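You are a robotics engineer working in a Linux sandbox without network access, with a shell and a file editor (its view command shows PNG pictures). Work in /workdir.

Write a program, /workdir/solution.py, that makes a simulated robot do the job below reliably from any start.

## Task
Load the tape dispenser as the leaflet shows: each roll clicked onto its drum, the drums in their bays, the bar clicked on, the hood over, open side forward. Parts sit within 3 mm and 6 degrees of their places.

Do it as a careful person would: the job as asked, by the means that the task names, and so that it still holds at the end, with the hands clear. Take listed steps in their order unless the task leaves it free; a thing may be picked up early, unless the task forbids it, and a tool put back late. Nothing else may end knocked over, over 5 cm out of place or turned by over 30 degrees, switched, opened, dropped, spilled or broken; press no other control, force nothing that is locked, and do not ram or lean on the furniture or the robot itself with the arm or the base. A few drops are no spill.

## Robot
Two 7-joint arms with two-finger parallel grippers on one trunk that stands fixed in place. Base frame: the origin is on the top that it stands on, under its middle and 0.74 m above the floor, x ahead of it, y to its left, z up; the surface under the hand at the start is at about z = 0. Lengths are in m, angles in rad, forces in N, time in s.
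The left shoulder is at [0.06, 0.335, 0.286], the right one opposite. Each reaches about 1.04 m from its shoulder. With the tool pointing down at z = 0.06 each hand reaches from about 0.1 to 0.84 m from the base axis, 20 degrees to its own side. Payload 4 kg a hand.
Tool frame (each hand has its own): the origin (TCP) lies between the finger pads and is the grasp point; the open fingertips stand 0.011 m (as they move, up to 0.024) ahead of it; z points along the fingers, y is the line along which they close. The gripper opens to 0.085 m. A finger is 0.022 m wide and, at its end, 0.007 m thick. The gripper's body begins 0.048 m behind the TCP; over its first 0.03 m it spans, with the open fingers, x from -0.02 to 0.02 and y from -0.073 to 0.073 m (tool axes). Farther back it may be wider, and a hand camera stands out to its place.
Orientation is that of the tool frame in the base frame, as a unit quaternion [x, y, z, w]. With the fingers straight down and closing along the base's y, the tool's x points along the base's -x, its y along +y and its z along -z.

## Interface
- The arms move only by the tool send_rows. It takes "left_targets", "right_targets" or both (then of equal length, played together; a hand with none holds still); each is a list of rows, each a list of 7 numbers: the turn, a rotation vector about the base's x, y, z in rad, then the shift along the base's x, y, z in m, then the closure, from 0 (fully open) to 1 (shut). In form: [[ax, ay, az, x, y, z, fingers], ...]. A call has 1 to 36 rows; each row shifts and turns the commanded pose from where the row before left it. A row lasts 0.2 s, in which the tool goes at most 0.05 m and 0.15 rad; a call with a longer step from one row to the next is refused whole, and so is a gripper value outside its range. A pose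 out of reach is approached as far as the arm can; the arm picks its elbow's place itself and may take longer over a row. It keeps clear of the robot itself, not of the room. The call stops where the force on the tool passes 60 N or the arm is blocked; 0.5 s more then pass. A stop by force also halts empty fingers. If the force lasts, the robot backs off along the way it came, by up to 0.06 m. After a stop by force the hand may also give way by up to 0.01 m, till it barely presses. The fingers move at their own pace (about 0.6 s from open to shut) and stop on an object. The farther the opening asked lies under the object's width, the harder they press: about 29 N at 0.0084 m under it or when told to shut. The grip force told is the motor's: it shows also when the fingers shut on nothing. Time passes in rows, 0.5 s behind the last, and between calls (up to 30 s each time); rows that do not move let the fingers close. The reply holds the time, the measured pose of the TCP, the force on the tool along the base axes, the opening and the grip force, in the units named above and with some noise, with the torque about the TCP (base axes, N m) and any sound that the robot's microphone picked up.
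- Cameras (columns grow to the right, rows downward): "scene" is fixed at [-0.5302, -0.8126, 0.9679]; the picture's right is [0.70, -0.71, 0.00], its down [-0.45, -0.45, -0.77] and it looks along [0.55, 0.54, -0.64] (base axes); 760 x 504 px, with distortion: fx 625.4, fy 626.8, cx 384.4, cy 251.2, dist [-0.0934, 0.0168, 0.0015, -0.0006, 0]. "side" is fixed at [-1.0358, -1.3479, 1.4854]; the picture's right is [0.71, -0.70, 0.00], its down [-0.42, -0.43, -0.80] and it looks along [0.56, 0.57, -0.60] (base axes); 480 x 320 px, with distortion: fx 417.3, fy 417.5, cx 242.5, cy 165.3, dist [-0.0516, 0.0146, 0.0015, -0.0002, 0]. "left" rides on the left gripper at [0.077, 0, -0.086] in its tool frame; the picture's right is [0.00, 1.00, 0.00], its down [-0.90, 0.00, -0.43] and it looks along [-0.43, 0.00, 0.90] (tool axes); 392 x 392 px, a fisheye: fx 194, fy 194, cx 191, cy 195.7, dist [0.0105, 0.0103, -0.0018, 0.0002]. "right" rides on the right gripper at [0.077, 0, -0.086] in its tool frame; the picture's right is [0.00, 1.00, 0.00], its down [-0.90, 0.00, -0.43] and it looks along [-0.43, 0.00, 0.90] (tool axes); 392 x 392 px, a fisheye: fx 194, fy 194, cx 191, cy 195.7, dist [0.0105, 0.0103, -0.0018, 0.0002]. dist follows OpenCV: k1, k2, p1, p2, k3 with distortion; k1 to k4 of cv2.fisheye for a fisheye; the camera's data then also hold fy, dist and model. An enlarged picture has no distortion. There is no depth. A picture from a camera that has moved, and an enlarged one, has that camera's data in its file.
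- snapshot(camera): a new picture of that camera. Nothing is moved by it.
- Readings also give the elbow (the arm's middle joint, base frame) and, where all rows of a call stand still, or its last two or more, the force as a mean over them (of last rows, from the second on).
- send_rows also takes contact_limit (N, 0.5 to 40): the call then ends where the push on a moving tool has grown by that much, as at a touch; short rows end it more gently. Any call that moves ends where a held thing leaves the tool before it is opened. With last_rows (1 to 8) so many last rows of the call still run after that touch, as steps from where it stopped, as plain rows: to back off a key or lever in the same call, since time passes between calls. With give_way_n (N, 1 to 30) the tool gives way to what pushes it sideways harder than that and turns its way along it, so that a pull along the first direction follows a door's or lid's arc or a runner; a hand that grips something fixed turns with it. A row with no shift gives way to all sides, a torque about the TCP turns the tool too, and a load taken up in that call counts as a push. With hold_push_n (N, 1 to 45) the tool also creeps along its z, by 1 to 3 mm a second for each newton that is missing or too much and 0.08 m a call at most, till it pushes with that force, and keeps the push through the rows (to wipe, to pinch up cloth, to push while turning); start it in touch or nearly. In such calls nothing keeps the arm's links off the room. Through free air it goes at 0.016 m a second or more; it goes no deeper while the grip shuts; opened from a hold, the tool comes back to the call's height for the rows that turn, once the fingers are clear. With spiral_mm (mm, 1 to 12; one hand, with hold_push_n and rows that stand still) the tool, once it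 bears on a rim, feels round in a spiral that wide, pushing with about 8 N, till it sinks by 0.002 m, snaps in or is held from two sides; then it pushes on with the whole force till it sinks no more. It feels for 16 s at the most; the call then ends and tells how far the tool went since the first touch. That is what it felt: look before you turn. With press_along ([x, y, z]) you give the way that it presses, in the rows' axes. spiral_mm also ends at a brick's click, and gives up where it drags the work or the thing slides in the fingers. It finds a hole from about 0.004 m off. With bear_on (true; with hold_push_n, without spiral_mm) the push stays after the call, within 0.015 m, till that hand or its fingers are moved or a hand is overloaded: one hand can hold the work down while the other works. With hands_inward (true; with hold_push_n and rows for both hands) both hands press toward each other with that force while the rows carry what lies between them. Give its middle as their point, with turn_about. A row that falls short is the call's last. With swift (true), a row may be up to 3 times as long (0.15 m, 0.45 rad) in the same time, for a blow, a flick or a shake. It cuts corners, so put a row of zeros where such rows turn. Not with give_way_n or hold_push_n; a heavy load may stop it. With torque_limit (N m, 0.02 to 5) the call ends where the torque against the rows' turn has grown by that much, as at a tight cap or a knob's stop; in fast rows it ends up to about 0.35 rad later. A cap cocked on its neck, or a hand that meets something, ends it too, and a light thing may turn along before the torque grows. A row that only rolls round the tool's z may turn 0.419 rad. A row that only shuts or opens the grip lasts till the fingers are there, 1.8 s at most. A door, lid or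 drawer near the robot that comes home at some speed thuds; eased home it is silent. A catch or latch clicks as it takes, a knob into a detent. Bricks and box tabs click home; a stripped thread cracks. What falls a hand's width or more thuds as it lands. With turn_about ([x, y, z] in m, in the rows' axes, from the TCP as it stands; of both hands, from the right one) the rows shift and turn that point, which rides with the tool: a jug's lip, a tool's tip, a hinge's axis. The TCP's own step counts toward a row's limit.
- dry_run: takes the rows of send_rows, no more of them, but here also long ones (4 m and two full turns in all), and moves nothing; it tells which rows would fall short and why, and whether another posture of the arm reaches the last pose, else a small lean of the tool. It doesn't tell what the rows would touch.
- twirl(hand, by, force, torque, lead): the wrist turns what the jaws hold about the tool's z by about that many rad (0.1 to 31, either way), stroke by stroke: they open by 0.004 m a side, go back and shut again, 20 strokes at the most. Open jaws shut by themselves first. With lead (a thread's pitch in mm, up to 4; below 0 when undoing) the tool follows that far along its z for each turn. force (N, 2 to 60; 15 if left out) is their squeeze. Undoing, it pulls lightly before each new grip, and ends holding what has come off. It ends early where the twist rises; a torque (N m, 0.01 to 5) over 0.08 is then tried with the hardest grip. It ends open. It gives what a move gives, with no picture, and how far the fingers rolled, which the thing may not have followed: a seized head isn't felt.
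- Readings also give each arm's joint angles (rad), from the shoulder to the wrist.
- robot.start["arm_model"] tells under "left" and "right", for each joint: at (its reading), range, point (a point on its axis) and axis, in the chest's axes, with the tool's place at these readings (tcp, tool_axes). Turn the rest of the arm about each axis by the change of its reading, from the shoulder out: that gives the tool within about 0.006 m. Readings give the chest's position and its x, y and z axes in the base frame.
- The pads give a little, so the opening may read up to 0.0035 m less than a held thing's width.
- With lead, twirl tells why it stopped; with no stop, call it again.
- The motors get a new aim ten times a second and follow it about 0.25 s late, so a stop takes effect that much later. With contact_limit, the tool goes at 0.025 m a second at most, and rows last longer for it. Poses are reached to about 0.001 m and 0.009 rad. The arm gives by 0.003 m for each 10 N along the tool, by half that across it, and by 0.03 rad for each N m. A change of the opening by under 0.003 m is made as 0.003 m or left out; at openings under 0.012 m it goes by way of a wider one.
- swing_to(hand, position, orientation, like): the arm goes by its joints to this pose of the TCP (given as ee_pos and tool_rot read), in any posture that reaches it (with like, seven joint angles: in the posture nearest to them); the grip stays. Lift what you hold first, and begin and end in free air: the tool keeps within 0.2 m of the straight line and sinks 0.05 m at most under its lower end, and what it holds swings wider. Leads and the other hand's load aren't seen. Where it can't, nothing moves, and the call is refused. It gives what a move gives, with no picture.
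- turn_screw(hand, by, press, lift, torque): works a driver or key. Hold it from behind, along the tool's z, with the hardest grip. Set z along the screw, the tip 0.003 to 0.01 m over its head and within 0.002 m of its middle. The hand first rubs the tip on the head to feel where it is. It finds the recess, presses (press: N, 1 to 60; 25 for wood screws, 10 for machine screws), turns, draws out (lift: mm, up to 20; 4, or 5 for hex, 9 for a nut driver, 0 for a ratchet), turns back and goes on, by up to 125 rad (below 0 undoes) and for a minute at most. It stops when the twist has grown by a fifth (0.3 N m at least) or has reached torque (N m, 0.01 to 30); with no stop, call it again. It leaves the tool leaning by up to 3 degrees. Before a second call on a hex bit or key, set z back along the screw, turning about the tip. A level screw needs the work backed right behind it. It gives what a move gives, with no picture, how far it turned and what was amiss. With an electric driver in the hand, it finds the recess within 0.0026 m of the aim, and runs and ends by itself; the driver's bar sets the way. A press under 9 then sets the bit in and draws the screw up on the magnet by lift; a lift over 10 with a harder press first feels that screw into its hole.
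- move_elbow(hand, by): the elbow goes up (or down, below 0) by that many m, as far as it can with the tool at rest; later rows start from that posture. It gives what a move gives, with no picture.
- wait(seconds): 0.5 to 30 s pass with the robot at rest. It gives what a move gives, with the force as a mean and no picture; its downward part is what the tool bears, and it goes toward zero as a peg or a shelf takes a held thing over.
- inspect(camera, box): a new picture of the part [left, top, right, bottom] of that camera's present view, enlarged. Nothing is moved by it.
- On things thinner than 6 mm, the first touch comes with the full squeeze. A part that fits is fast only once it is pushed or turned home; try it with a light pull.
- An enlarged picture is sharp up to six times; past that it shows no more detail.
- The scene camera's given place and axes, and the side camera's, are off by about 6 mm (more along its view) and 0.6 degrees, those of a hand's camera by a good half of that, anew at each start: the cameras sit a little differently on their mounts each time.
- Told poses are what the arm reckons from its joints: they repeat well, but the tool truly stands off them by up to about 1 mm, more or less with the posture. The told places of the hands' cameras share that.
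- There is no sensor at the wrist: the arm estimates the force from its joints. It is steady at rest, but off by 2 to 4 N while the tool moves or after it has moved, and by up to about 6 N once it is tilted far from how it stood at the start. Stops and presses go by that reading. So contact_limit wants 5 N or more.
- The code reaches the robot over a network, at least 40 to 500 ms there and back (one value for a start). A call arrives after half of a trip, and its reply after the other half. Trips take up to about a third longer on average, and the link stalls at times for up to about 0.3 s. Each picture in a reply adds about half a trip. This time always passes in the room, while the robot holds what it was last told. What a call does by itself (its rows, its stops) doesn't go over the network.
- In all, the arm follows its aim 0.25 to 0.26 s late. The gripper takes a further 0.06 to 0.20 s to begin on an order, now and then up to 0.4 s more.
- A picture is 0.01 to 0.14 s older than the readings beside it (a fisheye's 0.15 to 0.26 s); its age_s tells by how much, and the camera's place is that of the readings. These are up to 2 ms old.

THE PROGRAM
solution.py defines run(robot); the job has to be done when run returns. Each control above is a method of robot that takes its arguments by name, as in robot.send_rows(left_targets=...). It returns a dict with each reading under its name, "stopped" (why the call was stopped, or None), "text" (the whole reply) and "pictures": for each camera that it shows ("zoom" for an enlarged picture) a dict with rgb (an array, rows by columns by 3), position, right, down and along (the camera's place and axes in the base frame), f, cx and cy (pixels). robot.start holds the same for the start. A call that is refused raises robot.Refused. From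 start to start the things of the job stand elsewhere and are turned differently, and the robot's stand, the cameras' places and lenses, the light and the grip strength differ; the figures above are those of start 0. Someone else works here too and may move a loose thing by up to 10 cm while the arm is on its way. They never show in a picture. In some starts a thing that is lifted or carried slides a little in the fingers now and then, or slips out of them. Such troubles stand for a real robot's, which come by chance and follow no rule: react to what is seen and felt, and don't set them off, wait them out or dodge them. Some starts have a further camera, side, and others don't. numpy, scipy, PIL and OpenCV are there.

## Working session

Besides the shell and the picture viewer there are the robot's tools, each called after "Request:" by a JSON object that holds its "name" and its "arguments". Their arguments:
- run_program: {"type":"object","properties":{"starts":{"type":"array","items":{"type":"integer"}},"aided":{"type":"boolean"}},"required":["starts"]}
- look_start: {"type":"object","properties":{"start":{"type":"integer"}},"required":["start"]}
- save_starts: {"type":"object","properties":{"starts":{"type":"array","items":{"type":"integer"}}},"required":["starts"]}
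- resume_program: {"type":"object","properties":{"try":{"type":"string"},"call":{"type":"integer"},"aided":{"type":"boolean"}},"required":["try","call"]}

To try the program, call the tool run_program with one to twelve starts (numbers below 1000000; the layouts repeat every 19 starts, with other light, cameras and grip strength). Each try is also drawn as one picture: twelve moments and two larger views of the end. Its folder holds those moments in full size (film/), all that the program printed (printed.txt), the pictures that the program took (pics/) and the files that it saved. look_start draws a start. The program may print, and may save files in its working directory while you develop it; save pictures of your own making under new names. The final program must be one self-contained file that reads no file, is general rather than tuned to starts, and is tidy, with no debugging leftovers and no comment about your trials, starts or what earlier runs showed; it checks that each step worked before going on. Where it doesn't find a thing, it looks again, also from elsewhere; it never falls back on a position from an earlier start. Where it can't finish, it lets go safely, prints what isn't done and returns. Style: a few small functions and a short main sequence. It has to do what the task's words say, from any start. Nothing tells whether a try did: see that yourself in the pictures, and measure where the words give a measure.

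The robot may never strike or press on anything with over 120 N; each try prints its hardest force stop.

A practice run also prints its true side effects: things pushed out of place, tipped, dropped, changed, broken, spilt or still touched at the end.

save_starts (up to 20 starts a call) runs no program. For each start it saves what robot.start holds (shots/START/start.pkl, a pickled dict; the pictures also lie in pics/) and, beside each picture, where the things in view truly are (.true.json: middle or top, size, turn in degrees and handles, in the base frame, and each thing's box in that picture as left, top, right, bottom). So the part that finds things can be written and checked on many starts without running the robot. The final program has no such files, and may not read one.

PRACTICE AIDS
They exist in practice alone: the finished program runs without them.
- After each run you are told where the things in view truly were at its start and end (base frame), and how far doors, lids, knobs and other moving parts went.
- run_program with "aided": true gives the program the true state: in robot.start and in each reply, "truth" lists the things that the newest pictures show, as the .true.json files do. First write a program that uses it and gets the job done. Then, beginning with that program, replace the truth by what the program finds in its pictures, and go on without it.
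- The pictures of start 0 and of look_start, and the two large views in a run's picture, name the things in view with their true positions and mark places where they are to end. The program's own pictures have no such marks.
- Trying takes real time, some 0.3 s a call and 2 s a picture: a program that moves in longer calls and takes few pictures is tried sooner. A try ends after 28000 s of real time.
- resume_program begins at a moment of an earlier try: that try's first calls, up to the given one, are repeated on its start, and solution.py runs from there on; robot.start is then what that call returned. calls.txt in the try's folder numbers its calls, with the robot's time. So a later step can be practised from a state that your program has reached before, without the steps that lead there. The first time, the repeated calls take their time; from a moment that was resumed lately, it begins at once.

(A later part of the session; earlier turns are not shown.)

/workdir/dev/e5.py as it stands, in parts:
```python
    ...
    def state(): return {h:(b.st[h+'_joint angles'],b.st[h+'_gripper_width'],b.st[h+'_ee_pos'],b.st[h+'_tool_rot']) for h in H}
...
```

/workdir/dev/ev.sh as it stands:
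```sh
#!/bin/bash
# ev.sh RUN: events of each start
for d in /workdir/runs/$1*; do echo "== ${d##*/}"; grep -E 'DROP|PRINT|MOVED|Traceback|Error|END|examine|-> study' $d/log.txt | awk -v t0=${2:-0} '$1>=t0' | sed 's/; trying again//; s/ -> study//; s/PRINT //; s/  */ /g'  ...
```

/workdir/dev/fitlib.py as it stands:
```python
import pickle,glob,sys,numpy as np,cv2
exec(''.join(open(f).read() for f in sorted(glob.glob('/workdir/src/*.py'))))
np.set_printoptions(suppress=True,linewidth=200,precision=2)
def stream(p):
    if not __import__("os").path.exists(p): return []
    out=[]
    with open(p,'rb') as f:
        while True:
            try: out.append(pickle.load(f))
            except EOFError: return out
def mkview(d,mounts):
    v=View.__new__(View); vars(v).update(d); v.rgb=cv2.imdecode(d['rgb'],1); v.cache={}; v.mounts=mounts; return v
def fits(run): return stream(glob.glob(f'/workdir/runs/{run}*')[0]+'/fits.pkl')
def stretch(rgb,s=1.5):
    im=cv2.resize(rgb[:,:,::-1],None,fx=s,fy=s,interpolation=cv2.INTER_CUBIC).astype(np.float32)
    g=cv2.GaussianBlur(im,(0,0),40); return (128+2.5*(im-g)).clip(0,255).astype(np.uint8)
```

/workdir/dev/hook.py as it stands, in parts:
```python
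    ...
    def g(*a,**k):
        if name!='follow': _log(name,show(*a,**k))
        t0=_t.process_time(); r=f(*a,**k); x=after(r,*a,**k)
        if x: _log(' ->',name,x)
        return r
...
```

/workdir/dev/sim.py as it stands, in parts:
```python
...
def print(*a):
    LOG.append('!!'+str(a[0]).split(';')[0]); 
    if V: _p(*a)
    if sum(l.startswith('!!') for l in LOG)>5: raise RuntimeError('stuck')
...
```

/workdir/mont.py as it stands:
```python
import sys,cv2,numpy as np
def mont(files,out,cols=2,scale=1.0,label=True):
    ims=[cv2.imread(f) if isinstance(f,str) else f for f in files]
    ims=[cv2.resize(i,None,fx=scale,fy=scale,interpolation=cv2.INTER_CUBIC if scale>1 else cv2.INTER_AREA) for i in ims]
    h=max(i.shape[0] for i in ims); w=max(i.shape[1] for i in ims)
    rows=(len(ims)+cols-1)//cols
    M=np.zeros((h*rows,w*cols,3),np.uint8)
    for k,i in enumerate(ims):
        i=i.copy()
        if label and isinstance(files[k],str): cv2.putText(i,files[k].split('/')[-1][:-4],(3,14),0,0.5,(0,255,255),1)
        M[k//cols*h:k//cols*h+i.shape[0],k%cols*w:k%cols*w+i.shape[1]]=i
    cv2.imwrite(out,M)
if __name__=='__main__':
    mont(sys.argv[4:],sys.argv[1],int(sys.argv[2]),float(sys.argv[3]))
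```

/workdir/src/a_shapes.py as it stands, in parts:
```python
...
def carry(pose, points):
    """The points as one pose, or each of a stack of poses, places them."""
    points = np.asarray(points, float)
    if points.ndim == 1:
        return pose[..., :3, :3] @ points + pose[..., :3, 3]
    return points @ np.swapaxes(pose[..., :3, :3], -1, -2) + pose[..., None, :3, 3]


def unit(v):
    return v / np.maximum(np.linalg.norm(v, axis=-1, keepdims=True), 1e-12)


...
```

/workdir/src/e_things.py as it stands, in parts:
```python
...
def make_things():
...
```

Request:
{"name": "run_program", "arguments": {"starts": [18,20,22,24,26,30], "aided": true}}

```text
start 18: the program ran to its end; ended at 1125 s after 612 calls; force stops 0; side effects: none; picture: runs/027_start18/film.png
truly, at the start (base frame, m): bench tape dispenser middle [0.473, -0.058, 0.042], turned -11.0 degrees; yellow drum middle [0.986, -0.062, 0.019], turned 93.0 degrees; red drum middle [0.779, -0.053, 0.029], turned -176.0 degrees; blue drum middle [0.677, -0.06, 0.035], turned -176.0 degrees; clear dust hood middle [0.217, -0.078, 0.068], turned -101.0 degrees; narrow tape roll middle [0.458, 0.138, 0.006], turned 76.0 degrees; medium tape roll middle [0.734, 0.117, 0.012], turned 17.0 degrees; wide tape roll middle [0.387, 0.27, 0.018], turned -160.0 degrees; tape rest bar middle [0.214, 0.058, 0.006], turned 177.0 degrees; leaflet middle [0.534, -0.301, 0.133], turned -176.0 degrees
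truly, at the end (base frame, m): bench tape dispenser middle [0.473, -0.058, 0.042], turned -11.0 degrees; yellow drum middle [0.417, -0.032, 0.07], turned 80.0 degrees; red drum middle [0.464, -0.041, 0.07], turned 79.0 degrees; blue drum middle [0.523, -0.052, 0.07], turned -101.0 degrees; clear dust hood middle [0.475, -0.043, 0.082], turned -10.0 degrees; narrow tape roll middle [0.417, -0.032, 0.07], turned 80.0 degrees; medium tape roll middle [0.464, -0.041, 0.07], turned -101.0 degrees; wide tape roll middle [0.523, -0.052, 0.07], turned 79.0 degrees; tape rest bar middle [0.46, -0.127, 0.058], turned 169.0 degrees; leaflet middle [0.534, -0.301, 0.133], turned -176.0 degrees; loading board middle [0.784, -0.053, 0.007], turned -177.0 degrees
468 the loaded red drum slipped out; trying again
625 the 36 mm roll isn't where it was; trying again
802 the loaded blue drum slipped out; trying again
878 the loaded blue drum slipped out; trying again
troubles 4

start 20: the program ran to its end; ended at 1150 s after 583 calls; force stops 0; side effects: feed roll wide is still touched; picture: runs/027_start20/film.png
truly, at the start (base frame, m): bench tape dispenser middle [0.3, -0.263, 0.042], turned 84.0 degrees; yellow drum middle [0.362, 0.307, 0.023], turned -91.0 degrees; red drum middle [0.43, -0.048, 0.025], turned 6.0 degrees; blue drum middle [0.326, -0.067, 0.031], turned -104.0 degrees; clear dust hood middle [0.294, -0.617, 0.068], turned 15.0 degrees; narrow tape roll middle [0.19, 0.234, 0.006], turned -79.0 degrees; medium tape roll middle [0.156, 0.079, 0.012], turned 23.0 degrees; wide tape roll middle [0.029, -0.207, 0.018], turned 100.0 degrees; tape rest bar middle [0.204, -0.45, 0.006], turned 36.0 degrees; leaflet middle [0.602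, -0.129, 0.133], turned -93.0 degrees; loading board middle [0.36, 0.205, 0.007], turned -91.0 degrees
truly, at the end (base frame, m): bench tape dispenser middle [0.3, -0.263, 0.042], turned 84.0 degrees; yellow drum middle [0.278, -0.321, 0.07], turned 174.0 degrees; red drum middle [0.283, -0.273, 0.07], turned 174.0 degrees; blue drum middle [0.348, 0.103, 0.035], turned -97.0 degrees; clear dust hood middle [0.294, -0.617, 0.068], turned 15.0 degrees; narrow tape roll middle [0.278, -0.321, 0.07], turned 174.0 degrees; medium tape roll middle [0.283, -0.273, 0.07], turned 174.0 degrees; wide tape roll middle [0.338, 0.077, 0.05], turned -169.0 degrees; tape rest bar middle [0.204, -0.45, 0.006], turned 36.0 degrees; loading board middle [0.355, 0.204, 0.007], turned -94.0 degrees; leaflet middle [0.602, -0.129, 0.133], turned -93.0 degrees; sealed tape carton middle [0.61, 0.43, 0.055], turned -84.0 degrees
283 the loaded yellow drum slipped out; trying again
651 the 36 mm roll isn't where it was; trying again
808 the 36 mm roll didn't click; beginning the step anew
843 the left hand was held up; trying again
EXC RuntimeError('too many troubles')
troubles 15

start 22: the program ran to its end; ended at 843 s after 499 calls; force stops 0; side effects: none; picture: runs/027_start22/film.png
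truly, at the start (base frame, m): bench tape dispenser middle [0.246, -0.205, 0.042], turned -79.0 degrees; yellow drum middle [0.355, 0.239, 0.023], turned -82.0 degrees; red drum middle [0.37, 0.138, 0.029], turned -82.0 degrees; blue drum middle [0.427, -0.085, 0.031], turned 48.0 degrees; clear dust hood middle [0.392, -0.478, 0.068], turned -117.0 degrees; narrow tape roll middle [0.221, 0.224, 0.006], turned -69.0 degrees; medium tape roll middle [0.152, 0.004, 0.012], turned 93.0 degrees; wide tape roll middle [0.133, -0.471, 0.018], turned -164.0 degrees; tape rest bar middle [0.143, -0.625, 0.006], turned 22.0 degrees; leaflet middle [0.608, -0.203, 0.133], turned -88.0 degrees; loading board middle [0.37, 0.138, 0.007], turned -82.0 degrees
truly, at the end (base frame, m): bench tape dispenser middle [0.246, -0.205, 0.042], turned -79.0 degrees; yellow drum middle [0.25, -0.144, 0.07], turned 11.0 degrees; red drum middle [0.259, -0.191, 0.07], turned -170.0 degrees; blue drum middle [0.27, -0.249, 0.07], turned -169.0 degrees; clear dust hood middle [0.262, -0.201, 0.082], turned -79.0 degrees; narrow tape roll middle [0.25, -0.144, 0.07], turned 11.0 degrees; medium tape roll middle [0.259, -0.191, 0.07], turned 10.0 degrees; wide tape roll middle [0.27, -0.249, 0.07], turned 11.0 degrees; tape rest bar middle [0.177, -0.219, 0.058], turned -79.0 degrees; leaflet middle [0.608, -0.203, 0.133], turned -88.0 degrees; loading board middle [0.37, 0.137, 0.007], turned -82.0 degrees
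troubles 0

start 24: the program ran to its end; ended at 963 s after 483 calls; force stops 0; side effects: none; picture: runs/027_start24/film.png
truly, at the start (base frame, m): bench tape dispenser middle [0.261, -0.228, 0.042], turned 11.0 degrees; yellow drum middle [0.409, 0.193, 0.023], turned -100.0 degrees; red drum middle [0.252, 0.114, 0.025], turned -168.0 degrees; blue drum middle [0.374, -0.008, 0.035], turned -100.0 degrees; clear dust hood middle [0.385, -0.472, 0.068], turned -59.0 degrees; narrow tape roll middle [0.128, 0.124, 0.006], turned 105.0 degrees; medium tape roll middle [0.144, -0.009, 0.012], turned -156.0 degrees; wide tape roll middle [0.084, -0.471, 0.018], turned 128.0 degrees; tape rest bar middle [0.219, -0.681, 0.006], turned 127.0 degrees; leaflet middle [0.605, -0.278, 0.133], turned -88.0 degrees; loading board middle [0.391, 0.092, 0.007], turned -100.0 degrees
truly, at the end (base frame, m): bench tape dispenser middle [0.261, -0.228, 0.042], turned 11.0 degrees; yellow drum middle [0.199, -0.223, 0.07], turned 101.0 degrees; red drum middle [0.247, -0.215, 0.07], turned 101.0 degrees; blue drum middle [0.306, -0.203, 0.07], turned 101.0 degrees; clear dust hood middle [0.257, -0.213, 0.082], turned 11.0 degrees; narrow tape roll middle [0.199, -0.223, 0.07], turned -79.0 degrees; medium tape roll middle [0.247, -0.215, 0.07], turned 101.0 degrees; wide tape roll middle [0.306, -0.203, 0.07], turned 101.0 degrees; tape rest bar middle [0.274, -0.297, 0.058], turned -169.0 degrees; leaflet middle [0.605, -0.278, 0.133], turned -88.0 degrees; loading board middle [0.392, 0.093, 0.007], turned -100.0 degrees
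399 the red drum isn't where it was; trying again
troubles 1

start 26: the program ran to its end; ended at 1427 s after 882 calls; force stops 0; side effects: none; picture: runs/027_start26/film.png
truly, at the start (base frame, m): bench tape dispenser middle [0.503, 0.004, 0.042], turned 176.0 degrees; yellow drum middle [0.895, -0.035, 0.023], turned 172.0 degrees; red drum middle [0.783, -0.283, 0.025], turned -163.0 degrees; blue drum middle [0.612, 0.19, 0.031], turned -158.0 degrees; clear dust hood middle [0.181, 0.148, 0.068], turned 117.0 degrees; narrow tape roll middle [0.924, 0.185, 0.006], turned 50.0 degrees; medium tape roll middle [0.736, 0.251, 0.012], turned 100.0 degrees; wide tape roll middle [0.011, 0.123, 0.018], turned -154.0 degrees; tape rest bar middle [0.319, 0.084, 0.006], turned -104.0 degrees; leaflet middle [0.459, -0.248, 0.133], turned -173.0 degrees
truly, at the end (base frame, m): bench tape dispenser middle [0.503, 0.004, 0.042], turned 176.0 degrees; yellow drum middle [0.562, -0.016, 0.07], turned 86.0 degrees; red drum middle [0.514, -0.013, 0.07], turned 86.0 degrees; blue drum middle [0.454, -0.008, 0.07], turned -94.0 degrees; clear dust hood middle [0.502, -0.011, 0.082], turned 176.0 degrees; narrow tape roll middle [0.562, -0.016, 0.07], turned -94.0 degrees; medium tape roll middle [0.514, -0.013, 0.07], turned -94.0 degrees; wide tape roll middle [0.454, -0.008, 0.07], turned 86.0 degrees; tape rest bar middle [0.508, 0.074, 0.058], turned -4.0 degrees; leaflet middle [0.459, -0.248, 0.133], turned -173.0 degrees; loading board middle [0.804, -0.02, 0.007], turned 171.0 degrees
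398 the fingers missed the 24 mm roll; trying again
735 the 36 mm roll didn't click; beginning the step anew
756 the right hand was held up; trying again
troubles 3

start 30: the program ran to its end; ended at 1812 s after 772 calls; force stops 0; side effects: none; picture: runs/027_start30/film.png
truly, at the start (base frame, m): bench tape dispenser middle [0.291, 0.298, 0.042], turned -88.0 degrees; yellow drum middle [0.361, 0.729, 0.023], turned -82.0 degrees; red drum middle [0.375, 0.628, 0.029], turned -82.0 degrees; blue drum middle [0.389, 0.527, 0.035], turned -82.0 degrees; clear dust hood middle [0.435, -0.03, 0.068], turned -13.0 degrees; narrow tape roll middle [0.105, 0.714, 0.006], turned -133.0 degrees; medium tape roll middle [0.158, 0.558, 0.012], turned 46.0 degrees; wide tape roll middle [0.213, 0.069, 0.018], turned 66.0 degrees; tape rest bar middle [0.172, -0.1, 0.006], turned 4.0 degrees; leaflet middle [0.588, 0.33, 0.133], turned -97.0 degrees; loading board middle [0.375, 0.628, 0.007], turned -82.0 degrees
truly, at the end (base frame, m): bench tape dispenser middle [0.291, 0.298, 0.042], turned -88.0 degrees; yellow drum middle [0.304, 0.359, 0.07], turned -178.0 degrees; red drum middle [0.306, 0.311, 0.07], turned 2.0 degrees; blue drum middle [0.309, 0.251, 0.07], turned -178.0 degrees; clear dust hood middle [0.467, 0.443, 0.064], turned -97.0 degrees; narrow tape roll middle [0.304, 0.359, 0.07], turned -178.0 degrees; medium tape roll middle [0.306, 0.311, 0.07], turned 2.0 degrees; wide tape roll middle [0.309, 0.251, 0.07], turned -178.0 degrees; tape rest bar middle [0.221, 0.295, 0.058], turned -88.0 degrees
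698 the loaded blue drum slipped out; trying again
775 the loaded blue drum slipped out; trying again
854 the loaded blue drum slipped out; trying again
1075 the dispenser isn't where it was; trying again
troubles 14
```

```bash
cd /workdir; grep -v "judge\|cands\|width" runs/027_start20/log.txt | awk '$1>735 && $1<850' | cut -c1-185 | head -60
```

```text
  744.9   fit#146 36 mm roll l1 share 0.98 d [0.32 0.01 3.12] 1.2deg err [0.69 0.38 2.95] tilt 0.6/0 yaw -6.0/99.0 0.1s
  747.1   fit#147 36 mm roll l1 share 0.93 d [0.19 0.12 0.71] 0.2deg err [0.88 0.5  3.65] tilt 0.6/0 yaw -6.1/99.0 0.1s
  749.8   hold off [-0.25  0.15  0.25] [ 1.37  0.76 -0.08  1.7   0.09  0.68  2.02]
  762.5 put 36 mm roll left
  762.5 travel left [ 0.71  0.25  0.    2.02 -0.01  0.89  0.88] [0.32 0.1  0.18] 1deg
  768.8 locate_load 8.4 2.1
  768.8   fit#148 36 mm roll l1 share 0.72 d [-1.89  1.4  -2.06] 0.9deg err [-1.4   1.03  2.37] tilt 1.5/2 yaw 104.7/-149.0 0.1s
  768.8   fit#149 36 mm roll l1 share 0.72 d [-1.8   1.49 -2.25] 0.8deg err [-1.32  1.12  2.18] tilt 1.4/2 yaw 104.3/-149.0 0.1s
  768.8   fit#150 blue drum l1 share 0.75 d [-0.43  1.23  0.49] 0.4deg err [-1.35  0.25  4.38] tilt 0.3/0 yaw 44.4/-91.0 0.1s
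  772.1 sink off [-0.18 -0.23 80.94] [-0.35  0.41 -0.2 ]
  779.4  -> sink True off [-0.08 -0.23 -2.16] [ 0.21 -0.16  0.29] F [-0.1, -1.1, -1.3]
  779.4 locate_load 8.4 2.3
  779.4   fit#151 36 mm roll l1 share 0.79 d [ 0.09 -0.38  0.12] 0.3deg err [-1.16  0.83  2.45] tilt 0.4/0 yaw 104.5/-150.0 0.1s
  779.4   fit#152 blue drum l1 share 0.74 d [ 0.34 -0.26 -0.25] 0.2deg err [-1.   -0.01  4.13] tilt 0.2/0 yaw 44.6/-91.0 0.1s
  779.4 sink off [-0.19 -0.12 14.41] [ 0.2   0.12 -0.08]
  782.1  -> sink True off [ 0.21 -0.82  0.41] [ 0.12  0.04 -0.08] F [0.3, -1.6, 2.3]
  786.2   fit#153 36 mm roll l1 share 0.35 d [-3.29 -0.82 -1.91] 1.5deg err [ -2.23   4.11 -21.79] tilt 1.4/16 yaw 104.6/-157.0 0.1s
  786.2   fit#154 36 mm roll l1 share 0.94 d [-2.31 -4.84 22.39] 16.5deg err [-1.25  0.09  2.51] tilt 16.6/16 yaw 105.5/-157.0 0.1s
  786.2   offsets 36 mm roll 5.4 -3.6 16.5
  786.2 press 36 mm roll
  789.4 travel left [ 0.65  0.28 -0.    1.9  -0.    0.97 -0.38] [0.36 0.1  0.2 ] 0deg
  795.0   fit#155 blue drum l1 share 0.87 d [-0.05 -0.87  0.57] 1.6deg err [-0.06 -0.89  4.7 ] tilt 0.3/0 yaw 43.0/-93.0 0.1s
  796.4 sink off [ 0.07  0.87 41.66] [-0.11  0.27  0.21]
  800.7   MOVED loading board [ 0. -3.  0.]
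  800.7  -> sink True off [ 0.07  0.77 -0.54] [ 0.19 -0.    0.32] F [1.1, 0.3, 1.9]
  802.3   MOVED loading board [ 0. -2.  0.]
  808.0  -> press click False
  808.0 PRINT the 36 mm roll didn't click; beginning the step anew
  809.3 find blue drum
  809.3 study blue drum [0.36 0.1  0.04]
  809.3   fit#156 blue drum l1 share 0.57 d [-1.46 -5.03 -0.  ] 1.5deg err [-0.52 -0.92  4.7 ] tilt 0.3/0 yaw 44.5/-91.0 0.1s
  809.3 travel right [1.11 0.21 0.   2.05 0.45 0.64 0.42] [0.31 0.01 0.21] 22deg
  817.7   fit#157 blue drum r2 share 0.43 d [-1.82 -4.17 -2.02] 2.6deg err [-0.88 -0.06  2.68] tilt 2.1/0 yaw 44.1/-91.0 0.2s
  817.7 travel left [0.82 0.53 0.   1.08 0.21 1.85 1.08] [0.4  0.06 0.35] 22deg
  830.0   fit#158 blue drum l3 share 0.50 d [-2.32 -5.   -3.56] 1.1deg err [-1.38 -0.89  1.14] tilt 0.2/0 yaw 44.1/-91.0 0.2s
  830.0  -> study True
  830.0   offsets blue drum 5.8 -2.0 0.8
  830.0   offsets blue drum 106.9 -2.4 0.8
  830.0   offsets blue drum 208.8 -2.7 0.8
  830.0   offsets blue drum 106.9 -2.4 0.8
  830.0 pick blue drum
  834.5 travel left [ 0.85  0.36 -0.    1.78  0.24  1.16  0.89] [0.35 0.1  0.21] 15deg
  838.2   fit#159 blue drum l1 share 0.75 d [0.2  0.23 2.25] 0.4deg err [-1.18 -0.66  3.39] tilt 0.1/0 yaw 44.5/-91.0 0.1s
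  840.4   fit#160 blue drum l1 share 0.72 d [-0.08 -0.26 -0.31] 0.4deg err [-1.26 -0.92  3.08] tilt 0.4/0 yaw 44.5/-91.0 0.1s
  840.4   fit#161 blue drum l1 share 0.71 d [-0.08 -0.25 -0.33] 0.5deg err [-1.26 -0.92  3.06] tilt 0.4/0 yaw 44.5/-91.0 0.1s
  840.4   fit#162 blue drum l1 share 0.72 d [-0.08 -0.25 -0.34] 0.5deg err [-1.26 -0.91  3.05] tilt 0.4/0 yaw 44.5/-91.0 0.1s
  843.4 PRINT the left hand was held up; trying again
  845.2   offsets blue drum 106.9 -0.4 0.9
  845.2 pick blue drum
  847.8 travel right [0.97 0.58 0.   1.37 0.   1.2  0.33] [0.35 0.1  0.21] 0deg
```

```bash
cd /workdir; dev/ev.sh 027_start30; grep -v "judge\|cands\|width" runs/027_start26/log.txt | awk '$1>690 && $1<800' | cut -c1-185 | head -50
```

```text
== 027_start30

 698.2 the loaded blue drum slipped out
 721.2 examine loaded blue drum [0.39 0.53 0.03] T
 775.3 the loaded blue drum slipped out
 798.0 examine loaded blue drum [0.38 0.52 0.03] T
 854.3 the loaded blue drum slipped out T
 1075.0 the dispenser isn't where it was T
 1103.3 the dispenser isn't where it was T
 1131.2 the dispenser isn't where it was T
 1159.2 the dispenser isn't where it was T
 1188.7 the dispenser isn't where it was T
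 1218.2 the dispenser isn't where it was T
 1245.4 MOVED leaflet [ 5. -1. 0.]
 1245.4 the hood slipped out
 1267.8 examine hood [0.12 0.16 0.14] F
 1292.0 examine hood [0.03 0.46 0.11] F
 1325.2 examine hood [0.13 0.11 0.14] F
 1393.6 examine hood [ 0.16 -0.6 0.08] F
 1416.2 examine hood [ 0.57 -0.24 0.07] F
 1436.5 examine hood [ 0.23 -0.46 0.08] F
 1455.4 the hood can't be found; beginning the step anew
 1497.8 examine hood [-0.23 -0.47 0.07] F
 1518.4 examine hood [ 0.09 -0.18 0.08] F
 1534.7 examine hood [0.56 0.68 0.08] F
 1559.5 the hood can't be found; beginning the step anew
 1619.2 examine hood [ 0.34 -0.38 0.08] F
 1644.4 examine hood [ 0.29 -0.38 0.08] F
 1662.9 examine hood [ 0.22 -0.38 0.08] F
 1684.2 the hood can't be found; beginning the step anew
 1739.5 examine hood [ 0.28 -0.37 0.07] F
 1762.6 examine hood [ 0.21 -0.35 0.08] F
 1791.4 examine hood [ 0.27 -0.31 0.08] F
 1811.5 Giving up: the hood can't be found. Not done: the hood.
 1811.5 END cpu 363.380709652
  694.5 locate_load 8.4 2.6
  694.5   fit#130 36 mm roll r1 share 0.81 d [-2.39  0.88 -1.92] 0.7deg err [-1.95  0.29 -1.99] tilt 0.6/1 yaw 96.3/-57.0 0.1s
  694.5   fit#131 blue drum r1 share 0.79 d [-1.37 -2.54 -0.96] 0.1deg err [-1.1  -0.18  0.23] tilt 0.2/0 yaw 65.9/-159.0 0.1s
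  695.6 sink off [ 0.01 -0.05 83.08] [-0.04 -0.45  0.06]
  703.0  -> sink True off [-0.89  0.05 -2.72] [-0.07 -0.29 -0.04] F [1.7, 0.2, -0.6]
  703.0 locate_load 8.4 2.5
  703.0   fit#132 36 mm roll r1 share 0.83 d [-0.11  0.03  0.53] 0.2deg err [-2.11  0.88 -1.78] tilt 0.4/0 yaw 95.8/-57.0 0.1s
  703.0   fit#133 blue drum r1 share 0.74 d [-0.03 -0.01 -0.43] 0.1deg err [-1.14 -0.18 -0.2 ] tilt 0.2/0 yaw 65.8/-159.0 0.1s
  705.1 sink off [ 0.01 -0.04 14.72] [0.09 0.53 0.07]
  707.1  -> sink True off [-0.29 -0.04  1.22] [ 0.2  -0.1   0.07] F [-1.0, -1.3, 3.7]
  711.0   fit#134 36 mm roll r1 share 0.36 d [-1.1  -2.42 -2.31] 1.8deg err [ -2.34   3.44 -25.5 ] tilt 1.8/18 yaw 95.7/-62.0 0.1s
  711.0   fit#135 36 mm roll r1 share 0.38 d [ 0.64 -1.12  1.84] 15.8deg err [ -0.6    4.74 -21.35] tilt 15.8/18 yaw 96.3/-62.0 0.1s
  711.0   fit#136 36 mm roll r1 share 0.46 d [ 0.5   2.15 -0.08] 27.8deg err [ -0.74   8.01 -23.28] tilt 27.7/18 yaw 96.6/-62.0 0.1s
  711.0   fit#137 36 mm roll r1 share 0.75 d [ 0.81 -5.2  20.2 ] 18.3deg err [-0.43  0.67 -3.  ] tilt 18.1/18 yaw 95.3/-62.0 0.1s
  711.0   offsets 36 mm roll 5.3 -5.8 18.3
  711.0 press 36 mm roll
  713.9 travel left [ 0.58  0.99 -0.    0.64  0.22  1.36 -0.97] [ 0.69 -0.01  0.2 ] 15deg
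  722.9   fit#138 blue drum l1 share 0.90 d [-0.53  0.81  2.12] 1.3deg err [0.33 0.62 1.93] tilt 0.5/0 yaw 64.5/-160.0 0.1s
  724.1 sink off [ 0.06 -0.72 40.9 ] [ 0.03  0.34 -0.08]
  728.2   MOVED loading board [ 0. -2.  0.]
  728.2  -> sink True off [-0.14 -0.92 -0.5 ] [-0.07 -0.39 -0.11] F [-0.3, -2.0, 0.9]
  731.4   MOVED loading board [ 4. -1.  0.]
  735.3  -> press click False
  735.3 PRINT the 36 mm roll didn't click; beginning the step anew
  736.4 find blue drum
  736.4 study blue drum [ 0.69 -0.01  0.04]
  736.4   fit#139 blue drum l1 share 0.27 d [ 6.32 -3.68 -0.06] 6.8deg err [0.66 1.94 1.87] tilt 3.6/0 yaw 58.5/-159.0 0.1s
  736.4 travel right [ 0.39  0.8  -0.    0.96 -0.26  1.09 -2.22] [0.68 0.   0.24] 22deg
  744.1   fit#140 blue drum r2 share 0.60 d [ 5.52 -5.01 -3.59] 0.8deg err [-0.15  0.61 -1.67] tilt 0.2/0 yaw 65.2/-159.0 0.2s
  744.1  -> study True
  744.1   offsets blue drum 199.3 -4.5 0.5
  744.1   offsets blue drum 97.4 -3.5 0.5
  744.1   offsets blue drum 7.8 -2.5 0.5
  744.1   offsets blue drum 97.4 -3.5 0.5
  744.1 pick blue drum
  746.8 travel right [ 0.29  0.79  0.    1.12 -0.48  0.93 -2.06] [ 0.7  -0.02  0.21] 30deg
  749.0   fit#141 blue drum r1 share 0.69 d [-0.39 -0.01  0.9 ] 0.3deg err [-0.54  0.6  -0.77] tilt 0.1/0 yaw 65.4/-159.0 0.1s
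  749.0   fit#142 blue drum r1 share 0.68 d [-0.48 -0.25  1.39] 0.3deg err [-0.63  0.37 -0.27] tilt 0.1/0 yaw 65.4/-159.0 0.1s
  749.0   fit#143 blue drum r1 share 0.67 d [-0.49 -0.23  1.37] 0.4deg err [-0.63  0.39 -0.3 ] tilt 0.1/0 yaw 65.4/-159.0 0.1s
  751.3   fit#144 blue drum r1 share 0.70 d [-0.57  0.39  0.11] 0.3deg err [-1.11  0.99 -0.66] tilt 0.2/0 yaw 65.2/-159.0 0.1s
  751.3   fit#145 blue drum r1 share 0.68 d [-0.59  0.36  0.19] 0.3deg err [-1.13  0.95 -0.58] tilt 0.2/0 yaw 65.2/-159.0 0.1s
  751.3   fit#146 blue drum r1 share 0.68 d [-0.59  0.36  0.19] 0.3deg err [-1.12  0.96 -0.58] tilt 0.2/0 yaw 65.2/-159.0 0.1s
  755.6 PRINT the right hand was held up; trying again
  757.6   offsets blue drum 98.4 -2.5 0.4
  757.6 pick blue drum
  757.6 travel right [ 0.26  0.88  0.    0.93 -0.52  1.15  1.32] [ 0.7  -0.02  0.21] 30deg
  771.0   fit#147 blue drum r1 share 0.67 d [-0.03  0.24  0.42] 1.9deg err [-1.15  1.23 -0.24] tilt 0.5/0 yaw 63.4/-162.0 0.1s
  771.0   fit#148 blue drum r1 share 0.67 d [-0.03  0.26  0.7 ] 1.9deg err [-1.14  1.25  0.04] tilt 0.6/0 yaw 63.4/-162.0 0.1s
  771.0   fit#149 blue drum r1 share 0.67 d [-0.05  0.28  0.96] 1.9deg err [-1.16  1.27  0.3 ] tilt 0.5/0 yaw 63.4/-162.0 0.1s
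  773.8   fit#150 blue drum r1 share 0.75 d [1.32 0.53 0.63] 0.3deg err [0.17 1.77 0.39] tilt 0.4/0 yaw 63.2/-162.0 0.1s
```

```bash
cd /workdir; grep -v "judge\|cands\|width" runs/027_start30/log.txt | awk '($1>1060 && $1<1104) || ($1>1217 && $1<1247)' | cut -c1-175 | head -44; for d in runs/02[2-7]*; do grep -A3 "sink True" $d/log.txt | grep -E "offsets .* roll" ; grep -B1 "press .* roll" $d/log.txt | grep offsets; done | awk '{k=$3; n[k]++; if ($NF>7) {c[k]++; s[k]=s[k]" "$NF}} END{for(k in n) print k, n[k], c[k], s[k]}'
```

```text
 1065.0 put hood left
 1065.0 travel left [ 0.12 -0.1   0.    2.06 -0.    1.18  1.41] [0.31 0.3  0.27] 0deg
 1075.0 locate_load 19.6 41.5
 1075.0   fit#162 hood l1 share 0.55 d [-0.14 -0.06  0.83] 0.7deg err [-0.13  0.36  0.82] tilt 1.3/1 yaw -87.5/-87.0 0.1s
 1075.0   fit#163 hood l1 share 0.55 d [-0.14 -0.06  0.85] 0.7deg err [-0.13  0.35  0.84] tilt 1.3/1 yaw -87.5/-87.0 0.1s
 1075.0   fit#164 dispenser l1 share 0.36 d [-0.89  1.36  1.81] 0.2deg err [-1.35  1.08 -0.07] tilt 0.2/0 yaw -87.7/-88.0 0.1s
 1075.0   fit#165 dispenser l1 share 0.37 d [-0.67  1.32  2.72] 0.2deg err [-1.13  1.04  0.84] tilt 0.2/0 yaw -87.7/-88.0 0.1s
 1075.0 PRINT the dispenser isn't where it was; trying again
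 1077.7 find dispenser
 1077.7 study dispenser [0.29 0.3  0.04]
 1077.7 travel right [ 0.89  0.61 -0.    1.01 -0.38  1.52 -0.21] [0.32 0.18 0.33] 22deg
 1086.6 travel right [1.41 0.55 0.   1.51 0.42 0.93 0.22] [0.25 0.2  0.21] 22deg
 1093.2   fit#166 dispenser r2 share 0.71 d [ 0.37 -0.51  0.53] 0.3deg err [-0.09 -0.79 -1.35] tilt 0.4/0 yaw -87.5/-88.0 0.2s
 1093.2   fit#167 dispenser r2 share 0.34 d [ 2.82  0.13 -0.02] 3.6deg err [ 2.73 -0.66 -1.37] tilt 3.5/0 yaw 92.5/-88.0 0.2s
 1093.2   fit#168 dispenser* r2 share 0.71 d [-0.  0.  0.] 0.0deg err [-0.09 -0.79 -1.35] tilt 0.4/0 yaw -87.5/-88.0 0.2s
 1093.2   fit#169 dispenser* r2 share 0.38 d [-0.11  0.01  0.05] 0.1deg err [ 2.63 -0.65 -1.32] tilt 3.6/0 yaw 92.5/-88.0 0.2s
 1093.2   fit#170 dispenser r2 share 0.71 d [-0.  0.  0.] 0.0deg err [-0.09 -0.79 -1.35] tilt 0.4/0 yaw -87.5/-88.0 0.2s
 1093.2  -> study True
 1093.2 put hood left
 1093.2 travel left [ 0.13 -0.1   0.    2.06  0.01  1.18  1.39] [0.31 0.3  0.27] 0deg
 1103.3 locate_load 19.6 41.7
 1103.3   fit#171 hood l1 share 0.59 d [-0.02 -0.19 -0.15] 0.1deg err [0.32 0.58 0.26] tilt 0.8/1 yaw -87.6/-87.0 0.1s
 1103.3   fit#172 hood l1 share 0.58 d [-0.02 -0.19 -0.15] 0.1deg err [0.32 0.58 0.26] tilt 0.8/1 yaw -87.6/-87.0 0.1s
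 1103.3   fit#173 dispenser l1 share 0.38 d [-1.03  1.9   1.61] 0.3deg err [-1.12  1.11  0.26] tilt 0.2/0 yaw -87.8/-88.0 0.1s
 1103.3   fit#174 dispenser l1 share 0.39 d [-0.82  1.87  2.41] 0.3deg err [-0.91  1.08  1.06] tilt 0.3/0 yaw -87.8/-88.0 0.1s
 1103.3 PRINT the dispenser isn't where it was; trying again
 1218.2 locate_load 18.8 41.0
 1218.2   fit#207 hood l1 share 0.56 d [ 0.35 -0.08  0.32] 0.3deg err [0.42 0.07 0.18] tilt 0.2/0 yaw -87.8/-88.0 0.1s
 1218.2   fit#208 hood l1 share 0.56 d [ 0.34 -0.06  0.31] 0.3deg err [0.41 0.09 0.18] tilt 0.1/0 yaw -87.7/-88.0 0.1s
 1218.2   fit#209 dispenser l1 share 0.38 d [-0.12  1.05  1.55] 0.4deg err [-0.84  0.72  0.36] tilt 0.2/0 yaw -87.8/-88.0 0.1s
 1218.2   fit#210 dispenser l1 share 0.40 d [0.1  0.97 2.39] 0.4deg err [-0.62  0.64  1.2 ] tilt 0.3/0 yaw -87.8/-88.0 0.1s
 1218.2 PRINT the dispenser isn't where it was; trying again
 1220.9 find dispenser
 1220.9 study dispenser [0.29 0.3  0.04]
 1220.9 travel right [ 0.84  0.35 -0.    1.54 -0.35  1.03  1.2 ] [0.33 0.12 0.29] 22deg
 1229.2 travel right [ 0.85  1.06 -0.    0.57 -0.38  1.53  2.34] [0.42 0.26 0.19] 22deg
 1235.0   fit#211 dispenser r2 share 0.59 d [0.29 0.1  0.59] 0.1deg err [-0.43 -0.23 -0.59] tilt 0.1/0 yaw -87.5/-88.0 0.2s
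 1235.0   fit#212 dispenser r2 share 0.19 d [ 4.13 -2.23 -7.25] 12.6deg err [ 3.7  -2.45 -7.84] tilt 12.5/0 yaw 91.1/-88.0 0.2s
 1235.0   fit#213 dispenser* r2 share 0.60 d [-0.02  0.   -0.03] 0.0deg err [-0.44 -0.22 -0.63] tilt 0.1/0 yaw -87.5/-88.0 0.2s
 1235.0   fit#214 dispenser* r2 share 0.19 d [ 0.01 -0.16 -0.09] 0.0deg err [ 3.7  -2.61 -7.93] tilt 12.5/0 yaw 91.1/-88.0 0.2s
 1235.0   fit#215 dispenser r2 share 0.60 d [-0.03  0.01 -0.07] 0.0deg err [-0.46 -0.22 -0.66] tilt 0.0/0 yaw -87.5/-88.0 0.2s
 1235.0  -> study True
 1235.0 put hood left
 1235.0 travel left [ 0.14 -0.1   0.    2.03  0.02  1.22  1.36] [0.31 0.3  0.29] 1deg
12 53 1  10.0
24 49 1  14.7
36 45 5  8.0 11.1 7.8 16.5 18.3
```

```bash
cd /workdir; grep -v "judge\|cands\|width" runs/027_start30/log.txt | awk '($1>1234 && $1<1270)' | tail -n +8| cut -c1-195 | head -12; grep -n "" runs/027_start30/calls.txt | awk '$2>1233 && $2<1247' | cut -c1-220; python3 mont.py view/t.png 4 0.75 runs/027_start30/f{162,164,166,216}.jpg runs/027_start20/f{151,152,154}.jpg runs/027_start26/f137.jpg
```

```text
 1235.0 travel left [ 0.14 -0.1   0.    2.03  0.02  1.22  1.36] [0.31 0.3  0.29] 1deg
 1245.4   MOVED leaflet [ 5. -1.  0.]
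 1245.4    ! swing_to stopped (left hand): the held thing left the tool; the commanded pose is now the measured   stopped (left hand): the held thing left the tool; the commanded pose is now the 
 1245.4 PRINT the hood slipped out; trying again
 1245.4 find hood
 1245.4 travel left [-0.57 -0.14 -0.    2.1  -0.    1.18  1.19] [0.26 0.45 0.27] 0deg
 1247.9 travel left [-1.03  0.6  -0.    1.52 -0.25  1.71  0.5 ] [0.29 0.56 0.24] 42deg
 1252.2 travel left [-1.8   0.03 -0.    2.35 -0.63  1.28 -1.11] [0.21 0.48 0.25] 42deg
 1260.1 travel left [-0.01  0.51  0.    1.45  0.    1.56 -1.88] [0.44 0.33 0.24] 22deg
 1267.8 examine hood [0.12 0.16 0.14]
 1267.8 travel left [ 0.49 -0.11 -0.    2.   -0.36  1.41 -2.26] [0.19 0.13 0.32] 22deg
564:564 1235.0 s swing_to
565:565 1235.3 s inspect
566:566 1240.8 s swing_to
567:567 1243.3 s swing_to
568:568 1245.4 s swing_to
```

View /workdir/view/t.png

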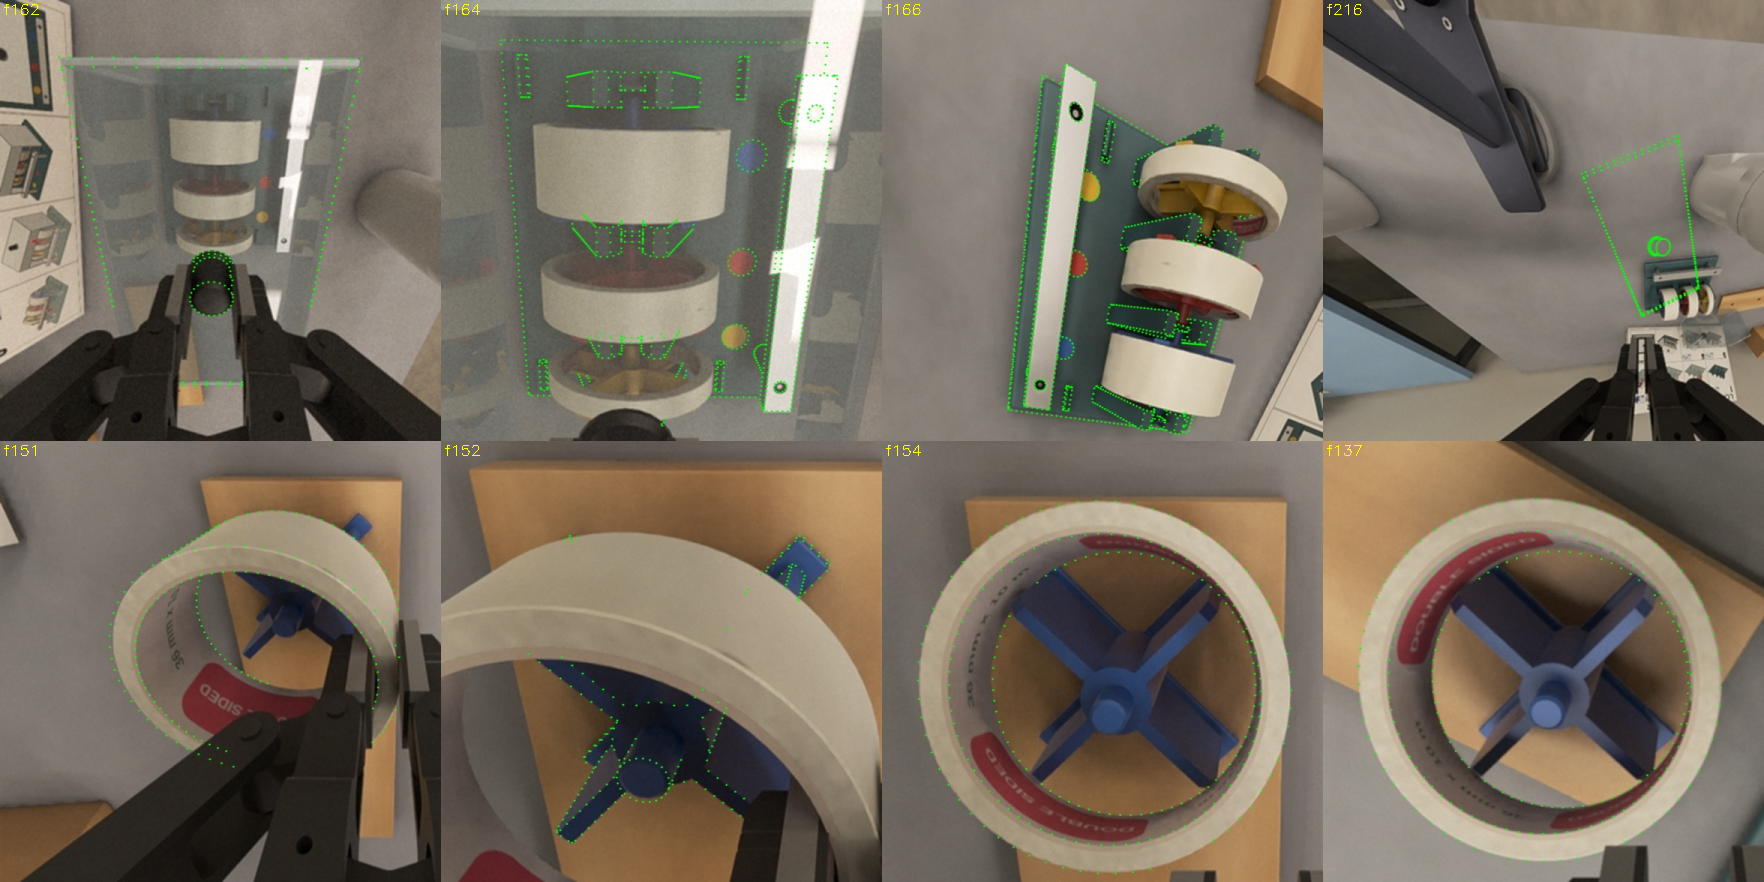

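```bash
cd /workdir; cat > dev/rollbias.py <<'E'
exec(open('/workdir/dev/fitlib.py').read())
T=make_things(); R=[]
for d in sorted(glob.glob('/workdir/runs/'+sys.argv[1]+'*')):
    F=stream(d+'/fits.pkl')
    for i,f in enumerate(F):
        if 'roll' in f['name'] and f['pivot'] is not None and f['truth']:
            j=i+1
            if j<len(F) and F[j]['name']==f['name']: continue
            if j>=len(F) or 'drum' not in F[j]['name']: continue
            k=j
            while k<len(F) and 'drum' in F[k]['name']: k+=1
            if k>=len(F) or F[k]['pivot'] is not None or F[k]['name']!=f['name']: continue
            th=T[f['name']]; g=F[k-1]; c=carry(f['pose'],th.middle); u=unit((f['pivot'][:3,3]-c)*(1,1,0)); w=np.cross(Z,u)
            y=f['pivot'][:3,1]; u=y*np.sign(y@u); w=np.cross(Z,u)
            e=-((c-f['truth']['centre'])-(carry(g['pose'],T[g['name']].middle)-g['truth']['centre']))*1000
            t=F[k]['truth']['tilt']; t=min(t,180-t)
            R.append((int(f['name'][:2]),e@u,e@w,e[2],t,F[k]['truth']['centre'][2]*1000-17-th.middle[2]*1000,np.degrees(np.arccos(-f['pivot'][2,2].clip(-1,1)))))
R=np.array(R)
for w in (12,24,36):
    m=R[R[:,0]==w]; print(w,len(m),'along',m[:,1].mean().round(2),m[:,1].std().round(2),'across',m[:,2].std().round(2),'z',m[:,3].mean().round(2),m[:,3].std().round(2))
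    print('   high:',[tuple(x[1:].round(1).tolist()) for x in m[(m[:,5]>3)]]); print('   sorted along',np.sort(m[:,1]).round(1)[-8:], 'rest', np.median(m[:,5]))
E
python3 dev/rollbias.py '02[2-7]'; python3 - <<'E'
exec(open('/workdir/dev/fitlib.py').read())
S=stream('/workdir/runs/027_start30/state.pkl')[1:]
for s in S:
    if 1228<s['clock']<1248: print(s['clock'],s['things']['hood'][0][:3,3] if s['things']['hood'][0] is not None else None, s['things']['leaflet'][0][:3,3])
E
```

```text
12 27 along 0.04 0.54 across 1.73 z 2.28 0.57
   high: [(1.1, -1.7, 2.0, 11.0, 6.0, 30.1)]
   sorted along [0.4 0.4 0.5 0.6 0.7 0.7 0.9 1.1] rest 1.0000000000000009
24 30 along -0.38 0.65 across 1.56 z 1.94 1.23
   high: [(-0.5, 1.9, 2.0, 15.0, 14.0, 0.8), (-1.7, -0.1, 7.3, 16.0, 13.0, 23.0), (-0.9, 0.7, 1.5, 18.0, 13.0, 0.6), (0.7, 0.7, 2.1, 11.0, 14.0, 18.3), (-2.3, -6.4, 3.1, 20.0, 12.0, 29.8), (-0.5, -0.1, 0.4, 16.0, 12.0, 0.4)]
   sorted along [-0.1 -0.   0.   0.2  0.4  0.4  0.5  0.7] rest 1.0
36 25 along -0.54 0.56 across 0.96 z 1.31 0.74
   high: [(-0.8, 1.3, 1.5, 8.0, 25.0, 0.7), (-0.6, 1.2, 2.5, 11.0, 26.0, 0.8), (-0.3, -1.1, 2.1, 8.0, 25.0, 0.9), (-0.2, 0.8, 1.7, 16.0, 25.0, 0.5), (-0.6, 1.3, 1.6, 18.0, 24.0, 0.8)]
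   sorted along [-0.4 -0.3 -0.3 -0.2 -0.1  0.2  0.4  1.2] rest 0.9999999999999964
1229.2 [0.29 0.48 0.25] [ 0.59  0.33 -0.  ]
1229.2 [0.29 0.48 0.25] [ 0.59  0.33 -0.  ]
1235.0 [0.29 0.48 0.25] [ 0.59  0.33 -0.  ]
1235.0 [0.29 0.48 0.25] [ 0.59  0.33 -0.  ]
1240.8 [0.29 0.48 0.25] [ 0.59  0.33 -0.  ]
1243.3 [0.29 0.48 0.25] [ 0.59  0.33 -0.  ]
1245.4 None [ 0.59  0.33 -0.  ]
1247.9 None [ 0.59  0.33 -0.  ]
1247.9 None [ 0.59  0.33 -0.  ]
```

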